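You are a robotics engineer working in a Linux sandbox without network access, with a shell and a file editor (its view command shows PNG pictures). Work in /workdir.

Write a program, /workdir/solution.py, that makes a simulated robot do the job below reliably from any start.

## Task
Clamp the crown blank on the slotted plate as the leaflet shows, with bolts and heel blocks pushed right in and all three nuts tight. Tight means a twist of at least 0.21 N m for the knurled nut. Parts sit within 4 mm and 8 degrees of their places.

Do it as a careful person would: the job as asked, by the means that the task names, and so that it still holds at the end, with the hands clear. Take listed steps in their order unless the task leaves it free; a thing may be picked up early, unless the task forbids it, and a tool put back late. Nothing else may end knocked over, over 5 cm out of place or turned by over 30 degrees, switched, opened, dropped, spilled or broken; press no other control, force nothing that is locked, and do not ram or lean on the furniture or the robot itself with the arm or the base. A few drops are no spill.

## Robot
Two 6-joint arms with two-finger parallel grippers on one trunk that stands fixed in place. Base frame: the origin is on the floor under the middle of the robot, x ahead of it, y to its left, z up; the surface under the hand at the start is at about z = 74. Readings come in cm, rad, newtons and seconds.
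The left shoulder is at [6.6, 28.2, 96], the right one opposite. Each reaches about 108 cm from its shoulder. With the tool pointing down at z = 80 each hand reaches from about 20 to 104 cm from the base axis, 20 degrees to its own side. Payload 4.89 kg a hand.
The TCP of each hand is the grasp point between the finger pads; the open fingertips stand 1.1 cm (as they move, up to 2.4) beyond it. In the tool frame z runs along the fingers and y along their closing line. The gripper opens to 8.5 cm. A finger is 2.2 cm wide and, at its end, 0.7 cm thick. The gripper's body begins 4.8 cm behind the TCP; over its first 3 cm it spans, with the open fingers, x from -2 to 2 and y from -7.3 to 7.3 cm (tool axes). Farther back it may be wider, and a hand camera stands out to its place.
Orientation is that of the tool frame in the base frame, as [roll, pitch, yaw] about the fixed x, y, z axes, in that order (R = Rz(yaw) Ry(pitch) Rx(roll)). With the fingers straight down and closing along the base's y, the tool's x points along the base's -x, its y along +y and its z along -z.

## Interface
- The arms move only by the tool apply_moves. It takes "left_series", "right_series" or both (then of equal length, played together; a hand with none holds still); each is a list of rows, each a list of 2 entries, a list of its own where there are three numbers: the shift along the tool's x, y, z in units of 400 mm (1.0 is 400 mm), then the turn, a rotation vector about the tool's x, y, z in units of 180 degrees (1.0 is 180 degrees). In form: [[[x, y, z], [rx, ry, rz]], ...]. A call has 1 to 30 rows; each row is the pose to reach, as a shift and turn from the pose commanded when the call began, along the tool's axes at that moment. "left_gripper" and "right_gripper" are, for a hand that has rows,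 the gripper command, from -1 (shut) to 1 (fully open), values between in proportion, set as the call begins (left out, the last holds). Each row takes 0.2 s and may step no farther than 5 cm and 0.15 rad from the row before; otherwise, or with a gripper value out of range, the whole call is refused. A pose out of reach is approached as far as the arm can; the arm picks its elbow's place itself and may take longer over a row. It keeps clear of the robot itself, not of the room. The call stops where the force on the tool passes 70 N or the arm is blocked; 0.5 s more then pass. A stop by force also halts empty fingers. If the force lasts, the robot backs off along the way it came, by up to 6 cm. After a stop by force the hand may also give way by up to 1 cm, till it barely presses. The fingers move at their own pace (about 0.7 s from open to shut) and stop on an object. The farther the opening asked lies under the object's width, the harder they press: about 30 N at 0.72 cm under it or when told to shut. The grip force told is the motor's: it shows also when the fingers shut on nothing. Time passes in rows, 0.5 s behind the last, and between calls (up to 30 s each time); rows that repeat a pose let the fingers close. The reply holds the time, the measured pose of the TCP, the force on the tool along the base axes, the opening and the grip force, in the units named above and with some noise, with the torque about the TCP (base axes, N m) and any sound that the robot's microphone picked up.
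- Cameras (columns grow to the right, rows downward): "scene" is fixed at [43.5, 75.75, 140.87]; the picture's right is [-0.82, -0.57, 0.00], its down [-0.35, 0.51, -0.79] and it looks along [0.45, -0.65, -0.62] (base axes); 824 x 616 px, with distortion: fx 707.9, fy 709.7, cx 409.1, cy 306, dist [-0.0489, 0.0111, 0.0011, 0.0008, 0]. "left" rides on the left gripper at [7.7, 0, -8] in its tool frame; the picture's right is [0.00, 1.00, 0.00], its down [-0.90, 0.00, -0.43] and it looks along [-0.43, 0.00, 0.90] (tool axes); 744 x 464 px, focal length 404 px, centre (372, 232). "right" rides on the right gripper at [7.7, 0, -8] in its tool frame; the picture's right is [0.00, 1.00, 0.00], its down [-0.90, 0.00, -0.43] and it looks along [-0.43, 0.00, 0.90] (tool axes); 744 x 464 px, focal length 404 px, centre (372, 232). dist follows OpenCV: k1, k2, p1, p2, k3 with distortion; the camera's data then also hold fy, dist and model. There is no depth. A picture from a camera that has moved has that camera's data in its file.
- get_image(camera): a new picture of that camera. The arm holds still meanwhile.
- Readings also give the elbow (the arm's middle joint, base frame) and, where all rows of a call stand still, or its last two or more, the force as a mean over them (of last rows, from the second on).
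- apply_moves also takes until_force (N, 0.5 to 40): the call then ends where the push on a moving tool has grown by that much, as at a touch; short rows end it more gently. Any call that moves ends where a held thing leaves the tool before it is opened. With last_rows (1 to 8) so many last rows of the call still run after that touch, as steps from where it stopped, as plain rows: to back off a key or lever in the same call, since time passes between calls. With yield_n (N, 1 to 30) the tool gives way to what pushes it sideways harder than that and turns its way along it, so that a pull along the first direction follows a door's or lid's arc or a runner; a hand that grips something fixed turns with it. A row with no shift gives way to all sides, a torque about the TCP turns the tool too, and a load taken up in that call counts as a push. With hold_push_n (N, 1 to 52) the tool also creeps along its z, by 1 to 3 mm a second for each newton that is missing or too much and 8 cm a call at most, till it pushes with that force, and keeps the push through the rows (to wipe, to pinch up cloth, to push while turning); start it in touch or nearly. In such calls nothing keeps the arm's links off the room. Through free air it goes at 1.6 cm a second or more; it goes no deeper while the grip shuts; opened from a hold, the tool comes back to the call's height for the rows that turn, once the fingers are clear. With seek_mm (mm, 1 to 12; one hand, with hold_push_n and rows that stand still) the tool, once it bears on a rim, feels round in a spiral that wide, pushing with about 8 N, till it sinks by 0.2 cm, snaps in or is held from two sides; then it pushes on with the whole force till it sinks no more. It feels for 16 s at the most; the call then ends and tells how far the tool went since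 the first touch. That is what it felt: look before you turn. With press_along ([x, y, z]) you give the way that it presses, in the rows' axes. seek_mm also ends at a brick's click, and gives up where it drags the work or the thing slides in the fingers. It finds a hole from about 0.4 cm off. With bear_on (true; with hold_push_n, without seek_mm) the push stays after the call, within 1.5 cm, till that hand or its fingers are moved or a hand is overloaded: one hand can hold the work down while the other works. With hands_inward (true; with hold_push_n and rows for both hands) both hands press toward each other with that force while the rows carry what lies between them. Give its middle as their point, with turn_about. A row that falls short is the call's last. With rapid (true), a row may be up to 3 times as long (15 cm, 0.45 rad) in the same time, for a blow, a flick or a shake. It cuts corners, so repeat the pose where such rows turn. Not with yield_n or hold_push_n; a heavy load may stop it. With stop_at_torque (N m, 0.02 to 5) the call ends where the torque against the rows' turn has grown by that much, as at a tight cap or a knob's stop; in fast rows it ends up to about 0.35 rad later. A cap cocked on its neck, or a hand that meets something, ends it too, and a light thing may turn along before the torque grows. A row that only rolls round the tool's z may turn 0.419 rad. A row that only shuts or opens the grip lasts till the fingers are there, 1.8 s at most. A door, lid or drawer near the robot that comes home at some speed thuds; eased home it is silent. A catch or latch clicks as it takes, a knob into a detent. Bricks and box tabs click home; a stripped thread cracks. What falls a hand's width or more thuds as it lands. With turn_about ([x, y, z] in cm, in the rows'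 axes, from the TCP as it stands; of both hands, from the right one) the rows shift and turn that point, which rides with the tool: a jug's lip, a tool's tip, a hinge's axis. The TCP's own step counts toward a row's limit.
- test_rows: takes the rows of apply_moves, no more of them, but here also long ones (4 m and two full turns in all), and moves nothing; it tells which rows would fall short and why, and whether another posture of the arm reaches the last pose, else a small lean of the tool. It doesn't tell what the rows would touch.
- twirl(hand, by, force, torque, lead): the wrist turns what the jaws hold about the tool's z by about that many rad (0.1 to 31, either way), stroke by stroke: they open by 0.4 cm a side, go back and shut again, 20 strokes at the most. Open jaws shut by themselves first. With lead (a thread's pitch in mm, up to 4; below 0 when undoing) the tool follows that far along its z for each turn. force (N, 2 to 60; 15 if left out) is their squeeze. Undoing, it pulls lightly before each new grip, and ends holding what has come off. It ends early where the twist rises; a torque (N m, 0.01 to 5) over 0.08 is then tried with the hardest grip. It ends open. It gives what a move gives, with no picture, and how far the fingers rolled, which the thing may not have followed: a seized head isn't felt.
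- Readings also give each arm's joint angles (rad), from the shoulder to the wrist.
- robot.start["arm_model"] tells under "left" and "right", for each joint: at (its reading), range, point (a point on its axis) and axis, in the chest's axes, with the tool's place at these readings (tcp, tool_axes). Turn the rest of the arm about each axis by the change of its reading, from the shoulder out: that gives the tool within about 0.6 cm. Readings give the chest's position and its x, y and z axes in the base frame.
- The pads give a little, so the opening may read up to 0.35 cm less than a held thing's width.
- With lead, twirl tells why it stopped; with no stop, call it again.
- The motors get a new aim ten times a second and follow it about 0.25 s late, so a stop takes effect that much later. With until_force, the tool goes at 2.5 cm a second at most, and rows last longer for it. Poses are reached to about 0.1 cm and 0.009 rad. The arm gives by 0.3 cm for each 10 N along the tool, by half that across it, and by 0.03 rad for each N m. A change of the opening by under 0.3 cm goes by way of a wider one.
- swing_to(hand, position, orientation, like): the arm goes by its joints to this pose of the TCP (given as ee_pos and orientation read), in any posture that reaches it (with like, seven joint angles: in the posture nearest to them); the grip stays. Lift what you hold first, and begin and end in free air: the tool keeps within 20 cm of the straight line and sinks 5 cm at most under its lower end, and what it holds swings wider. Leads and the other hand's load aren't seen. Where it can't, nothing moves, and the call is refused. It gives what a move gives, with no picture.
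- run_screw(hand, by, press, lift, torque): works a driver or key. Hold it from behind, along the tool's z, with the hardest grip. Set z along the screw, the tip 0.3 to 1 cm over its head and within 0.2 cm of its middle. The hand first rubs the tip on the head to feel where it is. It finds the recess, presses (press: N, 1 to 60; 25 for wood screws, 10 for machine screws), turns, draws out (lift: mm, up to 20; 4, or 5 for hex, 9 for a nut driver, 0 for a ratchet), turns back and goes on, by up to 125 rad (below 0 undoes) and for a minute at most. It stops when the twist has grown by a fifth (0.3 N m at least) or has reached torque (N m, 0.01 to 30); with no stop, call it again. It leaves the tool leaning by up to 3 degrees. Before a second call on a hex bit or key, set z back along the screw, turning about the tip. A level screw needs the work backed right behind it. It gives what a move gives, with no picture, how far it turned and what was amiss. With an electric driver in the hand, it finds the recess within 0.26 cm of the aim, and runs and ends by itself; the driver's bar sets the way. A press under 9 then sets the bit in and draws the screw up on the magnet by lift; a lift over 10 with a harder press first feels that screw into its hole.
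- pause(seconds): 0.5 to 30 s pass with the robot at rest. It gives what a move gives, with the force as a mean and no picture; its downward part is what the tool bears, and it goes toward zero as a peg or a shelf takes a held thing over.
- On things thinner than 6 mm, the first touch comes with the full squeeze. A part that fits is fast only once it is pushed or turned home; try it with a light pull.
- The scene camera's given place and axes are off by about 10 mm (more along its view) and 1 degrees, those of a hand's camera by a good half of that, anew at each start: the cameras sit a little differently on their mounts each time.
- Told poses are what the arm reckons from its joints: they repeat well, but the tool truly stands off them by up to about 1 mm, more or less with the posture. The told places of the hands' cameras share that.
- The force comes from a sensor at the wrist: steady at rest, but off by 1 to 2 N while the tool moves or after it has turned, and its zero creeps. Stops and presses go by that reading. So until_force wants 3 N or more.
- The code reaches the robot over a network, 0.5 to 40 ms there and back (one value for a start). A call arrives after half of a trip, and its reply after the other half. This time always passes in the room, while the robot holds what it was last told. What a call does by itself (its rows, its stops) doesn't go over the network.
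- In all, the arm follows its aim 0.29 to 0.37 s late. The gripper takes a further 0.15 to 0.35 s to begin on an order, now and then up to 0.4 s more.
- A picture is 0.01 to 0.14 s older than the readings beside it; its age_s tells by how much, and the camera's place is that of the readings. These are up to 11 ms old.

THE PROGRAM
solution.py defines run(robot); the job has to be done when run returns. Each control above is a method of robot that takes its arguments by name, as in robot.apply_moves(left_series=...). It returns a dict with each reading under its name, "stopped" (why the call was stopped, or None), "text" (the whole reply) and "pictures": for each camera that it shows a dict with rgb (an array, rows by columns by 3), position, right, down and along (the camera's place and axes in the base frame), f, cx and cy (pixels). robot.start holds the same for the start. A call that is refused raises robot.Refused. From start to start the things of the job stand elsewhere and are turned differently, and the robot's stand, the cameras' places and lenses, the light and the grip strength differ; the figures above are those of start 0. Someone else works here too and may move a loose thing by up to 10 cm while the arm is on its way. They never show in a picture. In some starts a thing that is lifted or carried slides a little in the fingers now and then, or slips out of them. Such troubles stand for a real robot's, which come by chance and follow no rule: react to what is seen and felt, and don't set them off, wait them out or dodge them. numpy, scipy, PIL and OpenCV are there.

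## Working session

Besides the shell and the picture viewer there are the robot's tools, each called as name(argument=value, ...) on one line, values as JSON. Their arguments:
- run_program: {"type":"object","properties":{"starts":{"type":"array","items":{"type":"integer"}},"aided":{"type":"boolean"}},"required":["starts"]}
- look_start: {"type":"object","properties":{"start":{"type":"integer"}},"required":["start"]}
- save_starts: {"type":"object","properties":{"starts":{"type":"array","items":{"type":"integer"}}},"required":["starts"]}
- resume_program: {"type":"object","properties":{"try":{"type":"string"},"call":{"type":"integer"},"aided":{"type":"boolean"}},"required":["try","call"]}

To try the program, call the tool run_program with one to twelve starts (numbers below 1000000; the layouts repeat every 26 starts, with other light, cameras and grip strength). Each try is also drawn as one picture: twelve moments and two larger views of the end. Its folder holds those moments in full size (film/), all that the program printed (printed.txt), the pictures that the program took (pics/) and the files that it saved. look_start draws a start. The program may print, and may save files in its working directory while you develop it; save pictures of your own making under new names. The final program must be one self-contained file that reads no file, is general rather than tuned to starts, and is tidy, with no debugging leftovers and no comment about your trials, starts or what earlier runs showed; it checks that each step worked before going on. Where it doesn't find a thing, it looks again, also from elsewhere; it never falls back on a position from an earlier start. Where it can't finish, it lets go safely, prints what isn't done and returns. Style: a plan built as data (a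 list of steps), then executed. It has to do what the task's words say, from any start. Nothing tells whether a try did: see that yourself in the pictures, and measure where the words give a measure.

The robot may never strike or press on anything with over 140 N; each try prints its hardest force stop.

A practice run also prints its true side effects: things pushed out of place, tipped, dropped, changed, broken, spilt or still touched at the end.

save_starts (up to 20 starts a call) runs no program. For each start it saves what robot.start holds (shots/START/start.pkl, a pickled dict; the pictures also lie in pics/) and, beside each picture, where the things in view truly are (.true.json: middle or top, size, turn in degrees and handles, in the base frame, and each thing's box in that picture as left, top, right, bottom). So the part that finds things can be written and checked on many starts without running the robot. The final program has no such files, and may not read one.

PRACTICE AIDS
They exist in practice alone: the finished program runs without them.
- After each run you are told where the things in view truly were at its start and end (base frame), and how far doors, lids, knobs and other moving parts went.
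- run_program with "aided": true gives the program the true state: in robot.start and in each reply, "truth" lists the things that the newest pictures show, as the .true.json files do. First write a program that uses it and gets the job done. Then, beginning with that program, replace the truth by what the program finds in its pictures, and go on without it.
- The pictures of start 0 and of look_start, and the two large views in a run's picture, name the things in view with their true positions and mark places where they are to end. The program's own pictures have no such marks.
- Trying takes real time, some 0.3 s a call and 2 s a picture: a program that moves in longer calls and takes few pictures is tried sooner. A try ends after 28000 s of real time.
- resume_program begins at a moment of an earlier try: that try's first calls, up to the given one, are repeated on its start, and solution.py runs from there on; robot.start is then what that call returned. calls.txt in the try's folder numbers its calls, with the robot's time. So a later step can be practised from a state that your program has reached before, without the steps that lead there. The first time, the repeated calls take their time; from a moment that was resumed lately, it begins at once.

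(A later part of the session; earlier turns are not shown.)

```bash
cd /workdir && cat src/d_*.py src/e_*.py
```

```text
# --------------------------------------------------------------------- seeing

COLOURS = ("wood", "brass", "blue", "green", "dark", "pale")


def tints(image):
    """Redness, yellowness and lightness of each pixel."""
    red, green, blue = cv2.split(np.log(image + 8))
    return np.dstack([red - green, green - blue, green])


def table_tint(tint, usual):
    wood = tint[(abs(tint - (0.22, 0.31, 5)) < (0.13, 0.14, 0.9)).all(-1)]
    return np.median(wood, 0) if wood.size > 0.03 * tint.size else usual


def colour_layers(image, tint):
    """How well each pixel fits each of COLOURS, from its tint against the table's."""
    red, yellow, light = cv2.split(tint.astype(np.float32))
    glare = ramp(image[..., :2].min(-1), 212, 232) * ramp(light, 0.12, 0.22)
    wood = ramp(abs(red), 0.14, 0.07) * ramp(abs(yellow), 0.18, 0.1) * ramp(abs(light + 0.15), 0.6, 0.4)
    brass = np.maximum(ramp(yellow - 1.2 * np.minimum(red, 0) * (light > 0.2), 0.12, 0.3),
                       glare * ramp(yellow, -0.25, -0.1))
    blue = ramp(yellow, -0.4, -0.52)
    green = ramp(red, -0.24, -0.34) * ramp(yellow, -0.36, -0.26)
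    plain = (1 - green) * (1 - blue) * (1 - brass)
    dark = plain * ramp(light + 1.2 * np.minimum(yellow, 0), -0.4, -0.7)
    pale = plain * ramp(yellow, -0.08, -0.17) * ramp(light, -0.7, -0.3)
    return np.dstack([wood, brass, blue, green, dark, pale])


class Picture:
    """A picture of a hand camera. Its place follows the arm's latest calibration."""

    def __init__(self, arm, shot):
        self.arm, self.fingers = arm, finger_shape(arm.gap)
        self.focal, self.centre = shot["f"], np.array([shot["cx"], shot["cy"]]) - 0.5
        axes = Rotation.from_matrix(np.c_[shot["right"], shot["down"], shot["along"]])
        self.told = pose(shot["position"], axes.as_rotvec()) @ inverse(CAMERA_MOUNT)
        self.image = cv2.GaussianBlur(np.asarray(shot["rgb"], np.float32), (0, 0), 0.6)
        self.grain = np.median(norm(np.diff(self.image[::8], axis=1)))
        tint = tints(self.image)
        arm.table_tint = table_tint(tint[::4, ::4], arm.table_tint)
        self.layers = colour_layers(self.image, tint - arm.table_tint).astype(np.float16)
        self.open = ~self.mask(self.fingers, self.tool, 3)
        self.open[:4] = self.open[-4:] = self.open[:, :4] = self.open[:, -4:] = False

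    @property
    def tool(self):
        return self.arm.frame @ self.told

    @property
    def camera(self):
        return self.tool @ self.arm.mount

    @property
    def eye(self):
        return self.camera[:3, 3]

    def project(self, points):
        local = apply(inverse(self.camera), points)
        return local[..., :2] / np.maximum(local[..., 2:], 0.5) * self.focal + self.centre

    def rays(self, pixels):
        return np.c_[(np.atleast_2d(pixels) - self.centre) / self.focal,
                     np.ones(np.size(pixels) // 2)] @ self.camera[:3, :3].T

    def scale(self, point):
        """Pixels to the cm at this point."""
        return self.focal / max(apply(inverse(self.camera), point)[2], 1)

    def index(self, pixels):
        column, row = np.moveaxis(np.rint(pixels).astype(int), -1, 0)
        return row.clip(0, self.image.shape[0] - 1), column.clip(0, self.image.shape[1] - 1)

    def layer(self, colour):
        return self.layers[..., COLOURS.index(colour)]

    def mask(self, shape, T, margin=0):
        mask = np.zeros(self.image.shape[:2], np.uint8)
        for corners in shape.corners:
            cv2.fillConvexPoly(mask, cv2.convexHull(np.rint(self.project(apply(T, corners))).astype(np.int32)), 1)
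        return cv2.dilate(mask, np.ones((2 * margin + 1,) * 2)) > 0

    def sees(self, points, others=()):
        """Which points are in the picture and hidden neither by the fingers nor by the other things."""
        seen, eye = self.open[self.index(self.project(points))], self.eye
        rays = unit(points - eye)
        for thing in others:
            toward = thing.middle - eye
            if (toward @ toward - (rays[seen] @ toward) ** 2 < thing.kind.shape.radius ** 2).any():
                local = inverse(thing.pose)
                seen[seen] = ~thing.kind.shape.hides(apply(local, eye), apply(local, (points - 0.4 * rays)[seen]))
        return seen

    def outline(self, shape, T):
        """The edge points that face the camera, with their pixels and the normals there."""
        eye = apply(inverse(T), self.eye)
        points, tangents = shape.edges(eye)
        facing = ~shape.hides(eye, points)
        return self.trace(apply(T, points[facing]), tangents[facing] @ T[:3, :3].T)

    def trace(self, points, tangents):
        pixels = self.project(points)
        return points, pixels, unit(self.project(points + 0.01 * tangents) - pixels)[:, ::-1] * (1, -1)

    def match(self, outline, keep, reach):
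        """Seeks an edge within reach (px) of each kept point.

        Gives the points, the px that each goes along its normal per cm, the offsets found and their weights.
        """
        points, pixels, normals = (values[keep] for values in outline)
        if not len(points):
            return points, points, np.zeros(0), np.zeros(0)
        across = np.arange(-reach - 1, reach + 1.1, 0.5)
        line = pixels[:, None] + normals[:, None] * across[:, None]
        along = normals[:, None, ::-1] * (1, -1)
        strips = [cv2.remap(self.image, (line + k * along).astype(np.float32), None, cv2.INTER_CUBIC,
                            borderMode=cv2.BORDER_REPLICATE) for k in (-0.75, 0.75)]
        profile, sideways = (strips[0] + strips[1]) / 2, norm(strips[0] - strips[1])[:, 2:-2] / 1.5
        contrast = norm(profile[:, 2:] - profile[:, :-2])
        before, here, after = contrast[:, :-2], contrast[:, 1:-1], contrast[:, 2:]
        merit = here * (here >= before) * (here >= after) * np.exp(-(across[2:-2] / reach) ** 2)
        best = np.arange(len(points)), merit.argmax(1)
        bend = np.minimum(before[best] - 2 * here[best] + after[best], -1e-6)
        offsets = across[2:-2][best[1]] + np.clip(0.25 * (before[best] - after[best]) / bend, -0.5, 0.5)
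        slopes = np.c_[normals * self.focal, -(normals * (pixels - self.centre)).sum(1)]
        slopes = slopes / apply(inverse(self.camera), points)[:, 2:] @ self.camera[:3, :3].T
        weights = ramp(here[best] - 2 * self.grain, 0.5, 4) * ramp(sideways[best] / (here[best] + 0.1), 0.7, 0.35)
        return points, slopes, offsets, weights * (merit[best] > 0)

    def edges(self, shape, T, reach, others=()):
        outline = self.outline(shape, T)
        return self.match(outline, self.sees(outline[0], others), reach)

    def finger_edges(self, reach):
        outline = self.trace(apply(self.tool, self.fingers.points), self.fingers.tangents @ self.tool[:3, :3].T)
        return self.match(outline, (abs(outline[1] - self.centre) < self.centre - 8).all(1), reach)

    def probes(self, kind, T, width):
        """Pairs of pixels astride the thing's edges, with the colours due there (-1 beside the thing)."""
        points, pixels, normals = (values[::len(values) // 60 + 1] for values in self.outline(kind.shape, T))
        pairs = pixels + np.multiply.outer((-1, 1), normals) * max(1.6, width * self.scale(T[:3, 3]))
        local = inverse(T)
        ends = apply(local, self.eye + self.rays(pairs.reshape(-1, 2)))
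        entries = kind.shape.entries(apply(local, self.eye), ends, 0)
        colours = np.array([COLOURS.index(colour) for colour in kind.colours])[entries.argmin(0)]
        return points, pairs, np.where(np.isfinite(entries.min(0)), colours, -1).reshape(2, -1)

    def best_shift(self, kind, T, shifts):
        """Of these shifts (px) of the thing, the one that suits the picture best, and how well."""
        _, pairs, due = self.probes(kind, T, 0.16)
        at = self.index(pairs + shifts[:, None, None])
        inside, seen = due >= 0, self.open[at]
        colour = self.layers[(*at, np.where(inside, due, COLOURS.index(kind.colours[-1])))] * seen
        tones = self.image[at]
        contrast = ramp(abs(tones[:, 0] - tones[:, 1]).sum(-1), 12, 60) * seen.all(1)
        weights = np.where(inside, 1 / max(inside.sum(), 1), -0.5 / max((~inside).sum(), 1))
        merit = (colour * weights).sum((1, 2)) + contrast.mean(1)
        return shifts[merit.argmax()], merit.max()

    def likeness(self, kind, T, others=()):
        """How well edges and colours bear the thing out (0 to 1), and what share of it is in view."""
        outline = self.outline(kind.shape, T)
        seen = self.sees(outline[0], others)
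        points, pairs, due = self.probes(kind, T, 0.16)
        inside = (due >= 0) & self.sees(points, others)
        if seen.sum() < 10 or inside.sum() < 4:
            return 0.0, 0.0
        _, _, offsets, weights = self.match(outline, seen, 2)
        support = np.mean(weights * np.exp(-(offsets / np.hypot(1.1, 0.05 * self.scale(T[:3, 3]))) ** 2))
        fill = self.layers[(*self.index(pairs[inside]), due[inside])].astype(float).mean()
        return support * (0.2 + 0.8 * ramp(fill, 0.1, 0.7)), seen.mean()


def motion_rows(points, slopes, centre, axes):
    """How the offsets change with a shift along the axes and a turn about them through centre."""
    return np.c_[slopes @ axes, np.cross(points - centre, slopes) @ axes]


def robust_step(rows, offsets, weights, reach, spread, moved):
    """Least squares that discounts stray edges and holds the whole move to about spread."""
    step, stiffness = np.zeros(len(spread)), np.maximum(spread, 1e-6) ** -2.0
    for tolerance in np.array([2, 2, 2, 1, 1, 1, 1]) * reach / 5:
        trust = weights / (1 + ((offsets - rows @ step) / tolerance) ** 2)
        step = np.linalg.solve(rows.T * trust @ rows + np.diag(stiffness), rows.T @ (trust * offsets) - stiffness * moved)
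    return step


FLAT = (0.5, 0.5, 0, 0, 0, 0.2)
FREE = (0.5, 0.5, 0.5, 0.2, 0.2, 0.2)


def fit(shape, T, pictures, spread=FLAT, reaches=(5, 3, 2), others=(), axes=np.eye(3)):
    """Moves T till the shape's edges lie on those of the pictures. spread: how far it may go and turn."""
    moved = np.zeros(6)
    for reach in reaches:
        found = [picture.edges(shape, T, reach, others) for picture in pictures]
        points, slopes, offsets, weights = map(np.concatenate, zip(*found))
        centre = apply(T, shape.middle)
        step = robust_step(motion_rows(points, slopes, centre, axes), offsets,
                           weights * 30 / (weights.sum() + 60), reach, spread, moved)
        T = shifted(turned(T, axes @ step[3:], centre), axes @ step[:3])
        moved += step
    return T


# ------------------------------------------------------------------- the arms

class Setback(Exception):
    """Something did not go as planned."""


FULL_STRETCH = 81.1             # of upper arm and forearm, less a margin
FULL_ROLL = 2.95                # of the last joint, less a margin


class Arm:
    """One arm with its hand and camera. Poses are those of the TCP."""

    def __init__(self, robot, side):
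        self.robot, self.side, self.sign = robot, side, 1 if side == "left" else -1
        self.base = np.add(robot.start["chest position"], robot.start["arm_model"][side]["point"][0])
        self.frame = np.eye(4)          # from what this arm reckons to the frame that both share
        self.mount = CAMERA_MOUNT
        self.lag = np.zeros(3)          # from the told pose to the one that the camera's data give
        self.table_tint = np.array([0.19, 0.3, 4.9])
        self.rest = tool_pose(self.base + (44, 6 * self.sign, 9))
        self.read(robot.start)

    def read(self, reply):
        readings = {name: reply[f"{self.side}_{name}"] for name in
                    ("ee_pos", "orientation", "ft_force", "wrist_torque", "finger_gap", "finger_force")}
        self.told = pose(readings["ee_pos"], Rotation.from_euler("xyz", readings["orientation"]).as_rotvec())
        self.force, self.torque = np.array(readings["ft_force"]), np.array(readings["wrist_torque"])
        self.gap, self.squeeze = readings["finger_gap"], readings["finger_force"]

    @property
    def pose(self):
        return self.frame @ shifted(self.told, self.lag)

    def look(self):
        picture = Picture(self, self.robot.get_image(camera=self.side)["pictures"][self.side])
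        self.lag = picture.told[:3, 3] - self.told[:3, 3]
        return picture

    def posture(self, poses):
        """For these poses: the arm's stretch, the last joint's angle and the places of two wrist joints."""
        wrist = poses[..., :3, 3] - 24.2 * poses[..., :3, 2]
        out = wrist - self.base
        heading = np.arctan2(out[..., 1], out[..., 0]) + self.sign * np.arcsin(13.4 / np.maximum(norm(out[..., :2]), 14))
        across = np.stack([-np.sin(heading), np.cos(heading), 0 * heading], -1)
        ahead = unit(np.cross(poses[..., :3, 2], across))
        joints = np.stack([wrist - 10 * ahead, wrist - 10 * ahead + 13.4 * self.sign * across], -2)
        roll = np.arctan2(-(ahead * poses[..., :3, 1]).sum(-1), -(ahead * poses[..., :3, 0]).sum(-1))
        return norm(joints[..., 1, :] - self.base), roll, joints

    def strain(self, poses):
        """How awkward these poses are; inf where they are out of reach."""
        stretch, roll, _ = self.posture(poses)
        lean = np.arccos(np.clip(-poses[..., 2, 2], -1, 1))
        able = (stretch < FULL_STRETCH) & (abs(roll) < FULL_ROLL) & (lean < rad(56))
        able &= self.sign * poses[..., 1, 3] > -24
        return np.where(able, (lean / rad(30)) ** 2 + 0.6 * ramp(stretch, 78, FULL_STRETCH) + 0.12 * abs(roll), np.inf)

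    def heading_to(self, point):
        return np.arctan2(point[1] - self.base[1], point[0] - self.base[0])

    def within_reach(self, T):
        for _ in range(3):
            excess = max(0, self.posture(T)[0] - FULL_STRETCH - 0.1)
            T = shifted(T, excess * unit((self.base - T[:3, 3]) * (1, 1, 0)))
        return T

    def viewpoint(self, point, distance, heading, slant):
        """The pose from which the camera sees the point above the fingers, at this slant from the vertical."""
        T = tool_pose(point, heading, slant - 0.29)
        return self.within_reach(T @ pose(-CAMERA_MOUNT[:3, 3] - distance * np.array([-np.sin(0.29), 0, np.cos(0.29)])))

    def route(self, A, B, step=4.5):
        """Poses from A to B, which turn the way that the last joint can go."""
        first, last = self.posture(A)[1], self.posture(B)[1]
        A, B = A @ about_z(first), B @ about_z(last)
        distance, angle = apart(A, B)
        count = int(max(distance / step, (angle + abs(last - first)) / 0.14)) + 1
        return [self.within_reach(between(A, B, share) @ about_z(-first - share * (last - first)))
                for share in np.arange(1, count + 1) / count]

    def play(self, poses, gap=None, **options):
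        """Goes through the poses. Gives the reason if it stopped short, else None."""
        if gap is not None:
            options[f"{self.side}_gripper"] = float(np.clip(2 * gap / WIDE_OPEN - 1, -1, 1))
        for first in range(0, len(poses), 30):
            steps = inverse(self.pose) @ np.array(poses[first:first + 30])
            rows = [[(step[:3, 3] / 40).tolist(), (rotvec_of(step) / PI).tolist()] for step in steps]
            reply = self.robot.apply_moves(**{f"{self.side}_series": rows}, **options)
            self.read(reply)
            if "left the tool" in (reply["stopped"] or ""):
                raise Setback("the part slipped out of the fingers")
            if reply["stopped"] or "out of reach" in reply["text"]:
                return reply["stopped"] or "out of reach"
        return None

    def move(self, *corners, gap=None, step=4.5):
        """Goes through free air, with a short halt at each corner."""
        poses, last = [], self.pose
        for corner in map(self.within_reach, corners):
            if sum(apart(last, corner)) > 0.02:
                poses += poses[-1:] + self.route(last, corner, step)
                last = corner
        stopped = self.play(poses or [last], gap)
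        if stopped:
            raise Setback(stopped)

    def feel(self, T, way=-UP, force=5, **options):
        """Goes along a line to T till something pushes back. Gives how far short it stopped."""
        def shortfall():
            return (T - self.pose)[:3, 3] @ way
        rest = np.arange(0, 30) * 0.2 + np.arange(-6, 24).clip(0) * 0.3
        self.play([shifted(T, -left * way) for left in rest[::-1] if left <= max(shortfall(), 0)],
                  until_force=force, **options)
        return shortfall()

    def turn(self, angle, centre, step=0.4, **options):
        """Turns the hand clockwise about an upright line; only a plain roll can take long steps."""
        axis, centre, step = ((self.pose[:3, 2], self.pose[:3, 3], step) if self.pose[2, 2] < -0.999
                              else (-UP, centre, min(step, 0.14)))
        count = int(abs(angle) / step) + 1
        return self.play([turned(self.pose, angle * k / count * axis, centre) for k in range(1, count + 1)], **options)

    def set_gap(self, gap):
        self.play([self.pose], gap)
```

```bash
cd /workdir && cat src/f_*.py
```

```text
# ------------------------------------------------------- what is on the table

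POSSIBLE, PLAUSIBLE, CERTAIN = 0.33, 0.42, 0.55     # scores of a find


def sweep(pictures, marks, centre, span):
    """The pose near centre (x, y, z, yaw) at which the marks (points, colour) show best, and how well."""
    for step in (np.array([2, 2, 1, 0.1]), np.array([0.4, 0.4, 1, 0.02])):
        grid = centre + np.array(list(product(*map(np.arange, -span, span + 1e-6, step))))
        cos, sin = np.cos(grid[:, 3:]), np.sin(grid[:, 3:])
        merit, count = np.zeros(len(grid)), np.zeros(len(grid))
        for (x, y, z), colour in ((points.T, colour) for points, colour in marks):
            points = grid[:, None, :3] + np.stack([cos * x - sin * y, sin * x + cos * y, 0 * cos + z], -1)
            for picture in pictures:
                at = picture.index(picture.project(points))
                merit += (picture.layer(colour)[at] * picture.open[at]).sum(1, dtype=float)
                count += picture.open[at].sum(1)
        best = (merit / (count + 80)).argmax()
        centre, span = grid[best], np.minimum(span, step)
    return pose(centre[:3], centre[3] * UP), merit[best] / (count[best] + 4)


def hit(picture, pixel, height):
    """Where the sight line of a pixel passes this height."""
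    ray = picture.rays(pixel)[0]
    return picture.eye + ray * (height - picture.eye[2]) / min(ray[2], -0.05)


def offset_between(kind, A, B):
    """Distance and angle between two poses of a thing, which turns that look the same don't count in."""
    distance = norm(apply(A, kind.shape.middle) - apply(B, kind.shape.middle))
    if kind.symmetry == ROUND:
        return distance, lean_of(inverse(A) @ B)
    return distance, min(apart(A, B @ turn)[1] for turn in kind.turns)


def within(kind, A, B, limits):
    return np.less(offset_between(kind, A, B), limits).all()


def overlap(a, b):
    if norm(a.middle - b.middle) > a.kind.shape.radius + b.kind.shape.radius:
        return False
    return any(other.distance(apply(one.pose, [solid.mean(0) for solid in one.kind.shape.corners])).min() < 0.15
               for one, other in ((a, b), (b, a)))


def best_find(finds):
    return max(filter(None, finds), key=lambda thing: thing.score, default=None)


def spot_plate(pictures, near, span):
    """Where the plate's green rim shows, or None."""
    marks = [(at_height(circle(radius, 24), z), colour) for radius, z, colour in
             ((8.8, PLATE_TOP, "pale"), (10.3, RIM, "green"), (11.7, RIM, "green"), (13.2, RIM, "wood"))]
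    T, merit = sweep(pictures, marks, np.r_[near, 0], np.array([*span, 0, 0]))
    return T[:3, 3] if merit > 0.58 else None


def turn_to_slots(picture, centre):
    """The plate's pose, with its first slot toward the robot."""
    def support(turn):
        _, _, offsets, weights = picture.edges(PLATE.shape, T @ about_z(turn), 3)
        return np.mean(weights * np.exp(-(offsets / 2) ** 2))
    T = fit(PLATE.shape, pose(centre), [picture], (1, 1, 1, 0, 0, 0), (10, 7, 5, 3))
    return T @ about_z(max(np.arange(SLOTS[1], SLOTS[2], 0.02), key=support))


def calibrate(arm, pictures, centre):
    """Fits the camera's mount to the edges of the plate and of the fingers. Gives the plate's pose, or None."""
    centres = {picture: spot_plate([picture], centre, (4, 4)) for picture in pictures}
    pictures = [picture for picture in pictures if centres[picture] is not None]
    if len(pictures) < 3:
        return None
    plate = turn_to_slots(pictures[0], centres[pictures[0]])
    sightings = [inverse(picture.camera) @ fit(PLATE.shape, pose(centres[picture], rotvec_of(plate)), [picture],
                                               (1, 1, 1, 0.01, 0.01, 0.02), (10, 7, 5, 3, 2)) for picture in pictures]
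    spread, moved = np.array([1, 1, 1, 0.02, 0.02, 0.02, 2, 2, 2, 0, 0, 0.2]), np.zeros(12)
    for reach in (60, 10, 6, 4, 2, 2):
        rows, offsets, weights = [], [], []
        for picture, sighting in zip(pictures, sightings):
            seen = picture.camera @ sighting
            points, slopes, offset, weight = picture.edges(PLATE.shape, seen, 2)
            offset += (slopes * (points - apply(plate @ inverse(seen), points))).sum(1)
            found = [(points, slopes, offset, weight, 1)] + [(*picture.finger_edges(reach), 0)] * (reach < 10)
            for points, slopes, offset, weight, on_plate in found:
                rows.append(np.c_[-motion_rows(points, slopes, picture.eye, picture.camera[:3, :3]),
                                  on_plate * motion_rows(points, slopes, plate[:3, 3], np.eye(3))])
                offsets.append(offset)
                weights.append(weight)
        rows, offsets, weights = map(np.concatenate, (rows, offsets, weights))
        step = robust_step(rows, offsets, weights, reach, spread, moved)
        arm.mount = arm.mount @ pose(step[:3], step[3:6])
        plate = shifted(turned(plate, step[9:], plate[:3, 3]), step[6:9])
        moved += step
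    return plate if np.median(abs(offsets[weights > 0])) < 0.7 else None


class World:
    """The things found so far."""

    def __init__(self):
        self.table = 74.0
        self.things = []
        self.spots = None       # points of the table that are well away from its edges
        self.plate = None

    def loose(self, kind=None):
        return [thing for thing in self.things if not thing.fixed and kind in (None, thing.kind)]

    def besides(self, *left_out):
        return [thing for thing in self.things if thing not in left_out]

    def fixtures(self):
        return [thing for thing in self.things if thing.fixed or thing.kind is RACK]

    def rivals(self, thing):
        """The loose things that can't be there if this one is."""
        return [other for other in self.loose() if (other.kind is RACK) == (thing.kind is RACK) and overlap(thing, other)]

    def clearance(self, balls, things, enough=2.0):
        """The room between each set of balls (..., count, 4) and the table or the things, up to enough."""
        points, radii = balls[..., :3].reshape(-1, 3), balls[..., 3].ravel()
        room = np.minimum(points[:, 2] - self.table - radii, enough)
        for thing in things:
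            near = np.flatnonzero(points[:, 2] - radii < thing.hull[:, 2].max() + enough)
            near = near[norm(points[near] - thing.middle) - radii[near] < thing.kind.shape.radius + enough]
            if len(near):
                room[near] = np.minimum(room[near], thing.distance(points[near]) - radii[near])
        return room.reshape(balls.shape[:-1]).min(-1)

    def map_table(self, pictures):
        grid = np.dstack(np.meshgrid(np.arange(44.0, 104, 1.5), np.arange(-48.0, 49, 1.5), self.table))
        votes = 0
        for picture in pictures:
            at = picture.index(picture.project(grid))
            votes += (picture.layer("wood")[at] - 0.4) * picture.open[at]
        wood = cv2.morphologyEx((votes > 0).astype(np.uint8), cv2.MORPH_OPEN, np.ones((3, 3)))
        self.spots = grid[cv2.erode(cv2.dilate(wood, np.ones((9, 9))), np.ones((15, 15)), borderValue=0) > 0]

    def find_leaflet(self, pictures):
        along = np.linspace(-20, 20, 24)
        board = [(x, y, 0.65 + 1.73 * x) for x, y in [*product((0.2, 0.8), along), *product((0.8, 2, 3, 4), (-20.6, -19.5, 19.5, 20.6))]]
        around = [(x, y, 0.65 + 1.73 * x) for x, y in product((0, 0.8, 2, 3), (-22.5, -21.4, 21.4, 22.5))]
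        around += product((-0.6, -1.5), along, [0])
        T, merit = sweep(pictures, [(np.array(board), "pale"), (np.array(around), "wood")],
                         np.array([105, 0, self.table, 0]), np.array([20, 40, 0, 0.6]))
        if merit > 0.7:
            self.things.append(Thing(LEAFLET, T, fixed=True))
        return merit > 0.7

    def unexplained(self, picture, on_fixtures):
        """The pixels over the table that show nothing known."""
        count, labels, stats, _ = cv2.connectedComponentsWithStats((picture.layer("wood") > 0.5).astype(np.uint8))
        wood = np.isin(labels, [k for k in range(1, count) if stats[k, 4] > 4000])
        free = np.zeros(wood.shape, np.uint8)
        if wood.any():
            cv2.fillConvexPoly(free, cv2.convexHull(np.argwhere(wood)[:, ::-1].astype(np.int32)), 1)
        coloured = (free > 0) & picture.open
        grey = coloured.copy()
        for thing in self.things:
            if thing.score > CERTAIN:
                outside = ~picture.mask(thing.kind.shape, thing.pose, 4 if thing.fixed else 2)
                carrier = thing.kind in (PLATE, RACK, BLANK)
                coloured &= outside | carrier
                grey &= outside | (carrier and on_fixtures)
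        return {"brass": coloured, "blue": coloured, "dark": grey, "pale": grey}

    def patches(self, picture, kind, free):
        """Middles and half sizes (px) of the patches of the kind's colour; large ones come in tiles."""
        mask = ((picture.layer(kind.colours[-1]) > 0.5) & free).astype(np.uint8)
        mask = cv2.morphologyEx(cv2.morphologyEx(mask, cv2.MORPH_OPEN, np.ones((3, 3))), cv2.MORPH_CLOSE, np.ones((7, 7)))
        for stats in cv2.connectedComponentsWithStats(mask)[2][1:]:
            corner, size = stats[:2], stats[2:4]
            spot = hit(picture, corner + size / 2, self.table)
            scale = picture.scale(spot)
            tiles = np.ceil(size / (scale * (2.5 * kind.shape.radius + 1)))
            for tile in product(*map(np.arange, tiles)):
                low, high = (corner + (np.add(tile, k) * size / tiles).astype(int) for k in (0, 1))
                area = mask[low[1]:high[1], low[0]:high[0]].sum() / scale ** 2
                if area > 0.1 * kind.shape.radius ** 2 and norm(spot[:2]) < 125:
                    yield (low + high) / 2, (high - low) * (0.25 if tiles.max() == 1 else 0.5) + 0.4 * scale

    def supports(self, picture, pixel, kind):
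        """The heights of what a thing seen at this pixel could be lying on."""
        heights = [self.table]
        for thing in self.things:
            if kind is not RACK and thing.kind in (PLATE, RACK, BLANK):
                for solid in thing.kind.shape.corners:
                    top = solid[:, 2].max() + thing.pose[2, 3]
                    spot = hit(picture, pixel, top + min(kind.shape.middle[2], 1.5))
                    under, over = thing.distance(at_height([spot[:2]], top - 0.3, top + 0.6))
                    if np.ptp(solid[:, 0]) > 4 and under < 0.5 and over > -0.5:
                        heights.append(top)
        return heights

    def guesses(self, picture, kind, pixel, half):
        """The few distinct poses that suit a patch best."""
        found = []
        for height in self.supports(picture, pixel, kind):
            step = max(2, 0.22 * picture.scale(hit(picture, pixel, height)))
            shifts = np.array(list(product(*(np.arange(-h, h, step) for h in half))))
            for rest in kind.rests:
                middle = apply(rest, kind.shape.middle)
                shift, merit = picture.best_shift(kind, shifted(rest, hit(picture, pixel, height + middle[2]) - middle), shifts)
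                found.append((merit, shifted(rest, hit(picture, pixel + shift, height + middle[2]) - middle)))
        chosen = []
        for merit, T in sorted(found, key=lambda guess: -guess[0])[:20]:
            if merit > 0.8 and not any(within(kind, T, other, (0.7, 0.2)) for other in chosen):
                chosen.append(T)
        return chosen[:8]

    def weigh(self, kind, T, pictures, spread=FLAT, least=1.1, known=None):
        """The thing as fitted to those pictures that show it best, with its score; None if they show too little."""
        thing = Thing(kind, T)
        others = self.besides(known, *self.rivals(thing))
        shares = {picture: picture.sees(thing.hull).mean() for picture in pictures}
        views = sorted((picture for picture in pictures if shares[picture] > 0.4),
                       key=lambda picture: -shares[picture] * picture.scale(thing.middle))[:5]
        if not views:
            return None
        thing.pose = fit(kind.shape, T, views, spread, (4, 3, 2) if spread is FLAT else (8, 6, 4, 3, 2, 2), others)
        scores, shares = np.transpose([
            view.likeness(kind, fit(kind.shape, thing.pose, [view], (0.07, 0.07, 0.02, 0, 0, 0), (2,), others), others)
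            for view in views])
        thing.score = scores @ shares / (shares.sum() + 0.1) - 0.04 * (lean_of(thing.pose) > 0.3)
        return thing if shares.sum() > least else None

    def confirm(self, thing, picture):
        """Finds the thing within about a cm of where it should be and notes its pose. False if it is seen to be gone."""
        pixel, height = picture.project(thing.middle), thing.middle[2]
        shifts = np.array(list(product(np.linspace(-0.8, 0.8, 15), repeat=2))) * picture.scale(thing.middle)
        shift, _ = picture.best_shift(thing.kind, thing.pose, shifts)
        starts = thing.pose, shifted(thing.pose, hit(picture, pixel + shift, height) - thing.middle)
        finds = [self.weigh(thing.kind, T, [picture], least=0.25) for T in starts]
        if finds[0]:
            seen = max(filter(None, finds), key=lambda find: find.score - 0.15 * norm(find.middle - thing.middle))
            if seen.score < POSSIBLE:
                return False
            thing.pose = seen.pose
        return True

    def plate_drift(self, pictures, load=()):
        """The small move from where the plate is on the map to where these pictures show it."""
        others = self.besides(self.plate) + list(load)
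        seen = fit(PLATE.shape, self.plate.pose, pictures, (0.1, 0.1, 0.01, 0, 0, 0.002), (4, 3, 2), others)
        return seen @ inverse(self.plate.pose)

    def admit(self, thing):
        """Takes a find in, unless something better is known there."""
        if thing and thing.score > PLAUSIBLE:
            rivals = self.rivals(thing)
            if all(thing.score > rival.score for rival in rivals):
                self.things = self.besides(*rivals) + [thing]

    def lacking(self, kind, score=PLAUSIBLE):
        return kind.count - sum(thing.kind is kind and thing.score > score for thing in self.things)

    def search(self, kind, picture, free, pictures):
        for pixel, half in self.patches(picture, kind, free[kind.colours[-1]]):
            poses = [fit(kind.shape, T, [picture]) for T in self.guesses(picture, kind, pixel, half)]
            poses = [T for T in poses if not any(overlap(Thing(kind, T), other) for other in self.fixtures() if other.kind is not kind)]
            scores = [picture.likeness(kind, T)[0] for T in poses]
            best = best_find(self.weigh(kind, T, pictures) for T, score in zip(poses, scores)
                             if score > max(0.25, 0.75 * max(scores)))
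            if best and best.score < CERTAIN and kind is not RACK:
                leaning = self.weigh(kind, best.pose, pictures, FREE)
                if leaning and leaning.score > max(best.score + 0.1, CERTAIN):
                    best = leaning
            self.admit(best)

    def search_rack(self, pictures):
        for rack in self.loose(RACK):
            self.admit(self.weigh(RACK, rack.pose @ about_z(PI), pictures))
        for rack, (kind, places) in product(self.loose(RACK), ((WASHER, at_height(PEGS, 1.8)), (BUTTON, at_height(CUPS, 1.1)))):
            for place in places:
                self.admit(self.weigh(kind, rack.pose @ pose(place), pictures))

    def search_seats(self, kind, slots, pictures):
        """Seeks a missing part in these seats and on its way into them."""
        seat = SEATS[kind]
        for slot in slots:
            if self.lacking(kind) > 0:
                places = product(np.arange(0, seat.run + 0.1, 0.5), [0], np.arange(0, seat.entry - 0.3, 0.8) if seat.entry else [0])
                turns = np.arange(-1.2, 1.3, 0.3) if kind is STRAP else [0]
                self.admit(best_find(self.weigh(kind, seat.pose(self.plate.pose, slot) @ pose(place, turn * UP), pictures)
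                                     for place, turn in product(places, turns)))

    def take_stock(self, pictures, on_fixtures=False):
        """Checks the loose things that the pictures should show, and seeks those that are lacking."""
        for thing in self.loose():
            seen = self.weigh(thing.kind, thing.pose, pictures) or thing
            thing.pose, thing.score = seen.pose, seen.score
        self.things = [thing for thing in self.things if thing.score > PLAUSIBLE]
        self.search_rack(pictures)
        for picture, kind in product(pictures, MOVABLE):
            if self.lacking(kind, CERTAIN) > 0:
                self.search(kind, picture, self.unexplained(picture, on_fixtures), pictures)
                if kind is RACK:
                    self.search_rack(pictures)
        for kind in MOVABLE:
            spare = sorted(self.loose(kind), key=lambda thing: thing.score)[:max(0, -self.lacking(kind))]
            self.things = self.besides(*spare)
```

```bash
cd /workdir && cat src/g_*.py
```

```text
# ------------------------------------------------- choosing hands and grips

TILTS = rad([sign * tilt for sign in (1, -1) for tilt in (*range(0, 50, 7), *range(56, 180, 11))][1:])
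BITES = list(product((0, 0.3, -0.3, 0.6, -0.6), (0, 0.1, 0.35, 0.6, 0.9)))  # pinch point from the pad's middle line and tip
LOW_PART = 3.0                  # a part that lies lower than this can be drawn along under the fingertips
EASY = 4.5                      # a move of less cost is made without seeking a way by the table


@dataclass
class Grip:
    tool: np.ndarray            # the TCP's pose in the part's frame
    width: float
    cost: float = 0.0


@dataclass
class Move:
    """A part taken from one pose along a way of poses, with one grip."""
    cost: float = np.inf
    part: Thing = None
    arm: Arm = None
    grip: Grip = None
    start: np.ndarray = None
    way: np.ndarray = None
    final: bool = False         # the way ends at the part's seat
    captive: bool = False       # the part is already in its slot and can't be lifted
    wiped: bool = False         # the part isn't gripped, but wiped along with the fingertips


def cheapest(moves):
    return min(moves, key=lambda move: move.cost, default=Move())


@lru_cache(maxsize=None)
def grips_of(kind, pinches, least=0.2):
    """The ways of holding a part by these pinches that cover at least this share of its faces."""
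    grips = []
    for pinch, tilt, (aside, depth) in product(pinches, TILTS, BITES):
        tips = tool_pose((0, 0, 0), 0, tilt) @ pose((aside, 0, depth))
        face = [(x * pinch.face[0], 0, z * pinch.face[1]) for x, z in product(np.linspace(-0.45, 0.45, 7), repeat=2)]
        x, _, z = apply(inverse(tips), face).T
        cover = ramp(np.minimum(1.1 - abs(x), -z), 0, 0.5).mean()
        cost, hand = pinch.cost + 3 * (1 - cover) ** 2 + 0.3 * abs(aside), hand_balls(pinch.width + 0.2)
        for frame in pinch.frames() if cover > least else ():
            tool = frame @ tips @ pose(-fingertip(pinch.width) * UP)
            if (kind.shape.distance(apply(tool, hand[:, :3])) - hand[:, 3]).min() > 0.07:
                grips.append(Grip(tool, pinch.width, cost + 0.3 * abs(frame[1, 0])))
    return grips


def as_balls(points, radius=0.0):
    return np.concatenate([points, np.broadcast_to(radius, points.shape[:-1])[..., None]], -1)


def carried(poses, points):
    """The points, given in a frame, for each of these poses of that frame."""
    return points @ np.swapaxes(poses[..., :3, :3], -1, -2) + poses[..., None, :3, 3]


def arm_balls(arm, poses, gap):
    hand = hand_balls(round(gap, 1))
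    return np.concatenate([as_balls(carried(poses, hand[:, :3]), hand[:, 3]), as_balls(arm.posture(poses)[2], 6.5)], -2)


def hover_height(part):
    """From so far above the grip, the fingers clear the part and the camera sees it."""
    return max(4.0, part.hull[:, 2].max() - apply(part.pose, part.kind.pinches[0].point)[2] + 2.8)


class Planner:
    def __init__(self, world, arms):
        self.world, self.arms = world, arms
        self.active = None
        self.tried = []         # TCP poses of the tries since the last one that worked

    def staleness(self, poses):
        """What these TCP poses cost for being like those of tries that failed."""
        return sum(2.0 * (norm((poses - T)[..., :3, 3]) + 2 * norm((poses - T)[..., :3, 0]) < 0.8) for T in self.tried)

    def crowding(self, arm, poses, grip, things):
        """For each row of TCP poses, how tight it is for the hand; inf if it would touch something."""
        balls = arm_balls(arm, poses, grip.width).reshape(len(poses), -1, 4)
        room, beside = (self.world.clearance(balls + (0, 0, lift, 0), things, 0.7) for lift in (0, 0.6))
        return np.where(room > 0.08, 0.5 * ramp(room, 0.25, 0.08) + 3 * ramp(beside, 0.65, 0.05) ** 2, np.inf)

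    def direct(self, part, ways, things, entry=0.0, grips=None):
        """The cheapest move of the part along one of the ways (rows of poses), clear of the things."""
        kind, best = part.kind, Move()
        loose = [thing for thing in things if not thing.fixed]
        swept = as_balls(carried(raised(ways, 0.3), kind.shape.points[::8])).reshape(len(ways), -1, 4)
        ends = (part.pose @ kind.turns)[:, None], ways[self.world.clearance(swept, loose) > 0.15]
        grips = grips or grips_of(kind, kind.pinches, 0.7 if kind is BOLT else 0.2)
        for poses in ends:
            downward = poses[:, 0, 2, :3] @ np.reshape([grip.tool[:3, 2] for grip in grips], (-1, 3)).T < -0.55
            grips = [grip for grip, usable in zip(grips, downward.any(0)) if usable]
        for arm in self.arms if grips else ():
            tools = [poses @ np.array([grip.tool for grip in grips])[:, None, None] for poses in ends]
            strains = [(np.maximum(arm.strain(poses), arm.strain(raised(poses, lift))) + 4 * abs(poses[..., 2, 1])).max(2)
                       for poses, lift in zip(tools, (hover_height(part), entry + kind.sag + 1))]
            strains[0] += self.staleness(tools[0][:, :, 0])
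            costs = np.array([grip.cost for grip in grips]) + 0.3 * (arm is not self.active)
            bounds = costs + strains[0].min(1) + strains[1].min(1)
            for g in np.argsort(bounds):
                if bounds[g] >= best.cost - 0.03:
                    break
                cost, chosen = costs[g], []
                for poses, tool, strain in zip(ends, tools, strains):
                    able = cost + strain[g] < best.cost
                    total = np.where(able, strain[g], np.inf)
                    if able.any():
                        total[able] += self.crowding(arm, tool[g][able], grips[g], things)
                    cost += total.min()
                    chosen.append(poses[total.argmin()])
                if cost < best.cost:
                    best = Move(cost, part, arm, grips[g], chosen[0][0], chosen[1])
        return best

    def free_spots(self, part, price, count):
        """A few points of the table with room for the part; price tells what each costs besides."""
        spots = self.world.spots
        room = np.min([thing.distance(spots + 0.7 * UP) for thing in self.world.besides(part)], 0)
        room -= norm((part.hull - part.middle)[:, :2]).max()
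        costs = np.where(room > 1.2, price(spots) + ramp(room, 5, 1.2), np.inf)
        for _ in range(count):
            if np.isfinite(costs).any():
                spot = spots[costs.argmin()]
                costs[norm(spots - spot) < 8] = np.inf
                yield spot

    def shared_spots(self, part, goal, count):
        """Free spots on the part's way to the goal; those that both hands reach come first."""
        def price(spots):
            reach = np.max([norm((spots - arm.base)[:, :2]) for arm in self.arms], 0)
            return 0.02 * (norm(spots - part.middle) + norm(spots - goal)) + 2 * ramp(reach, 88, 100)
        return self.free_spots(part, price, count)

    def by_the_table(self, part, ways, entry):
        """The first of two moves, between which the part stands on the table."""
        kind, things, best = part.kind, self.world.besides(part), Move()
        for spot in self.shared_spots(part, ways[0, 0, :3, 3], 5):
            for rest in kind.rests[:ROUND // kind.symmetry:3]:
                stand = Thing(kind, shifted(rest, spot))
                onward = self.direct(stand, ways, things, entry)
                if onward.cost < best.cost:
                    first = self.direct(part, (stand.pose @ kind.turns)[:, None], things)
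                    first.cost += onward.cost + 1.5
                    best = cheapest([best, first])
            if best.cost < 2 * EASY:
                break
        return best

    def onto_table(self, part, spots, rests):
        def turns(rest):
            return part.kind.turns[::12 if part.kind.symmetry == ROUND and lean_of(rest) > 0.1 else 1]
        ways = np.array([shifted(rest, spot) @ turn for spot in spots for rest in rests for turn in turns(rest)])
        grips = grips_of(part.kind, part.kind.pinches + part.kind.makeshifts)
        return self.direct(part, ways[:, None], self.world.besides(part), grips=grips) if len(ways) else Move()

    def turn_over(self, part, goal):
        """A move that leaves the part nearer to upright."""
        rests = [rest for rest in part.kind.rests if lean_of(rest) < lean_of(part.pose) - 0.8]
        return self.onto_table(part, self.shared_spots(part, goal, 2), rests)

    def fetch(self, part):
        """A move that lays the part down as it lies, but where the hands have most play and with its top toward them."""
        def price(spots):
            return 0.1 * np.min([norm((spots - arm.base)[:, :2]) for arm in self.arms], 0)
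        rests = [rest for rest in part.kind.rests
                 if abs(lean_of(rest) - lean_of(part.pose)) < 0.8 and rest[0, 2] < 0.01 - 0.9 * np.sin(lean_of(rest))]
        return self.onto_table(part, (spot for spot in self.free_spots(part, price, 3) if norm(spot - part.middle) > 5), rests)

    def lift_off(self, part, things):
        """The cheapest move that just lifts the part as it lies."""
        grips = grips_of(part.kind, part.kind.pinches + part.kind.makeshifts)
        return self.direct(part, raised(part.pose @ part.kind.turns, 0.1)[:, None], things, grips=grips)

    def wipes(self, part):
        """Moves that wipe the part to where it can be gripped, with the fingertips behind it or, if it is low, on it."""
        things, (bottom, top) = self.world.besides(part), np.sort(part.hull[:, 2])[[0, -1]]
        hands = np.array([tool_pose((0, 0, 0), *rad(angles)) for angles in product(range(0, 360, 15), (0, 12, -12, 24, -24))])
        tips = carried(hands, hand_balls(0)[:, :3])
        hands = shifted(hands, -np.array([points[points[:, 2] < points[:, 2].min() + 0.01].mean(0) for points in tips]))
        for along in at_height(circle(1, 16), 0):
            way = np.array([shifted(part.pose, length * along) for length in (0, 1, 2, 3)])
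            if self.world.clearance(as_balls(carried(raised(way[1:], 0.4), part.kind.shape.points)), things).min() < 0:
                continue
            onward = min(self.lift_off(replace(part, pose=way[-1]), things).cost, 30 + 3 * along[0])
            behind = ((part.hull - part.middle) @ along).min() - 1.8
            touches = [(behind, bottom + 0.15)] + [(ahead, top) for ahead in (0, 0.7, 1.4) if top - bottom < LOW_PART]
            starts = np.vstack([shifted(hands, np.r_[part.middle[:2], z] + ahead * along) for ahead, z in touches])
            tools = way @ inverse(part.pose) @ starts[:, None]
            for arm in self.arms:
                costs = arm.strain(raised(tools, hover_height(part))).max(1) + self.crowding(arm, tools, Grip(None, 0), things)
                costs += self.staleness(starts)
                costs[np.isinf(self.crowding(arm, raised(starts, 0.1), Grip(None, 0), [part]))] = np.inf
                grip = Grip(inverse(part.pose) @ starts[costs.argmin()], 0)
                if np.isfinite(costs.min()):
                    yield Move(costs.min() + onward, part, arm, grip, part.pose, way, wiped=True)

    def make_room(self, part, ways, entry):
        """A move that takes another part out of this one's way."""
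        fixtures = self.world.fixtures()
        move = self.direct(part, ways, fixtures, entry)
        if move.part is None:
            move = self.lift_off(part, fixtures)
        needed = [as_balls(carried(ways[0], part.kind.shape.points[::8])).reshape(-1, 4)]
        if move.part:
            needed.append(arm_balls(move.arm, np.r_[[move.start], move.way] @ move.grip.tool, move.grip.width).reshape(-1, 4))
        needed = np.vstack(needed)
        needed = needed[needed[:, 2] - needed[:, 3] < self.world.table + 9]
        for other in self.world.besides(part, *fixtures):
            if (other.distance(needed[:, :3]) - needed[:, 3]).min() < 0.3:
                def price(spots, other=other):
                    room = (norm(spots[:, None, :2] - needed[:, :2]) - needed[:, 3]).min(1)
                    return np.where(room > other.kind.shape.radius + 3, 0.05 * norm(spots - other.middle), np.inf)
                lying = other.kind.resting(-other.pose[2, :3])
                rests = [about_z(turn) @ lying for turn in np.arange(0, 2 * PI, PI / 6)]
                yield self.onto_table(other, self.free_spots(other, price, 2), rests)

    def along_its_slot(self, part):
        """The move that pushes the part home, if it is caught in a slot."""
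        seat, plate = SEATS[part.kind], self.world.plate.pose
        for slot in range(3 if seat.run else 0):
            along, *off = apply(inverse(seat.pose(plate, slot)), part.pose[:3, 3])
            if -0.5 < along < seat.run - 0.3 and norm(off) < 0.6 and lean_of(part.pose) < 0.3:
                ways = replace(seat, run=max(along, 0.1)).way(plate, slot) @ part.kind.turns[:, None]
                way = min(ways, key=lambda way: apart(way[0], part.pose)[1])
                move = self.direct(replace(part, pose=way[0]), ways, self.world.besides(part))
                if move.part:
                    return replace(move, part=part, start=part.pose @ inverse(way[0]) @ move.way[0], final=True, captive=True)
        return None

    def next_move(self, kind, slot):
        """The move that brings one of the loose parts of this kind to its seat, or nearer to that."""
        seat, parts = SEATS[kind], self.world.loose(kind)
        for move in filter(None, map(self.along_its_slot, parts)):
            return move
        ways = seat.way(self.world.plate.pose, slot) @ kind.turns[:, None]
        best = cheapest(self.direct(part, ways, self.world.besides(part), seat.entry) for part in parts)
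        best.final = True
        if best.cost < EASY:
            return best
        free = [part for part in parts if self.lift_off(part, self.world.besides(part)).part]
        for moves in ([best] + [self.by_the_table(part, ways, seat.entry) for part in free],
                      (self.turn_over(part, ways[0, 0, :3, 3]) for part in free),
                      (self.fetch(part) for part in free),
                      (move for part in parts for move in self.make_room(part, ways, seat.entry)),
                      (move for part in parts for move in self.wipes(part))):
            if (move := cheapest(moves)).part:
                return move
        raise Setback(f"no hand can get at a {kind.name}")

    def stroke(self, nut, longest):
        """The arm, its first pose and the angle of a stroke that turns the nut down."""
        best, grip = (-np.inf, None, None, 0), Grip(None, NUT.pinches[0].width)
        tips = np.r_[nut.middle[:2], self.world.table + NUT_HOME + 0.5]
        for arm, tilt in product(self.arms, rad([0, 7, 12, 17, 22])):
            poses = np.array([tool_pose(tips, arm.heading_to(tips) + turn, tilt) @ pose(-fingertip(grip.width) * UP)
                              for turn in np.arange(2.4, -2.41, -0.1)])
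            costs = arm.strain(poses) + arm.strain(raised(poses, 4))
            able = np.isfinite(costs + self.crowding(arm, poses, grip, self.world.besides(nut)))
            for first, end in np.flatnonzero(np.diff(np.r_[0, able, 0])).reshape(-1, 2):
                room = 0.1 * (end - 1 - first)
                angle = min(room, longest, 2.6 if tilt else room)
                merit = angle - 4 * tilt + 0.3 * (arm is self.active)
                if room > 0.5 and merit > best[0]:
                    best = merit, arm, poses[first + int(5 * (room - angle))], angle
        if best[1] is None:
            raise Setback("no hand can turn the nut")
        return best[1:]
```

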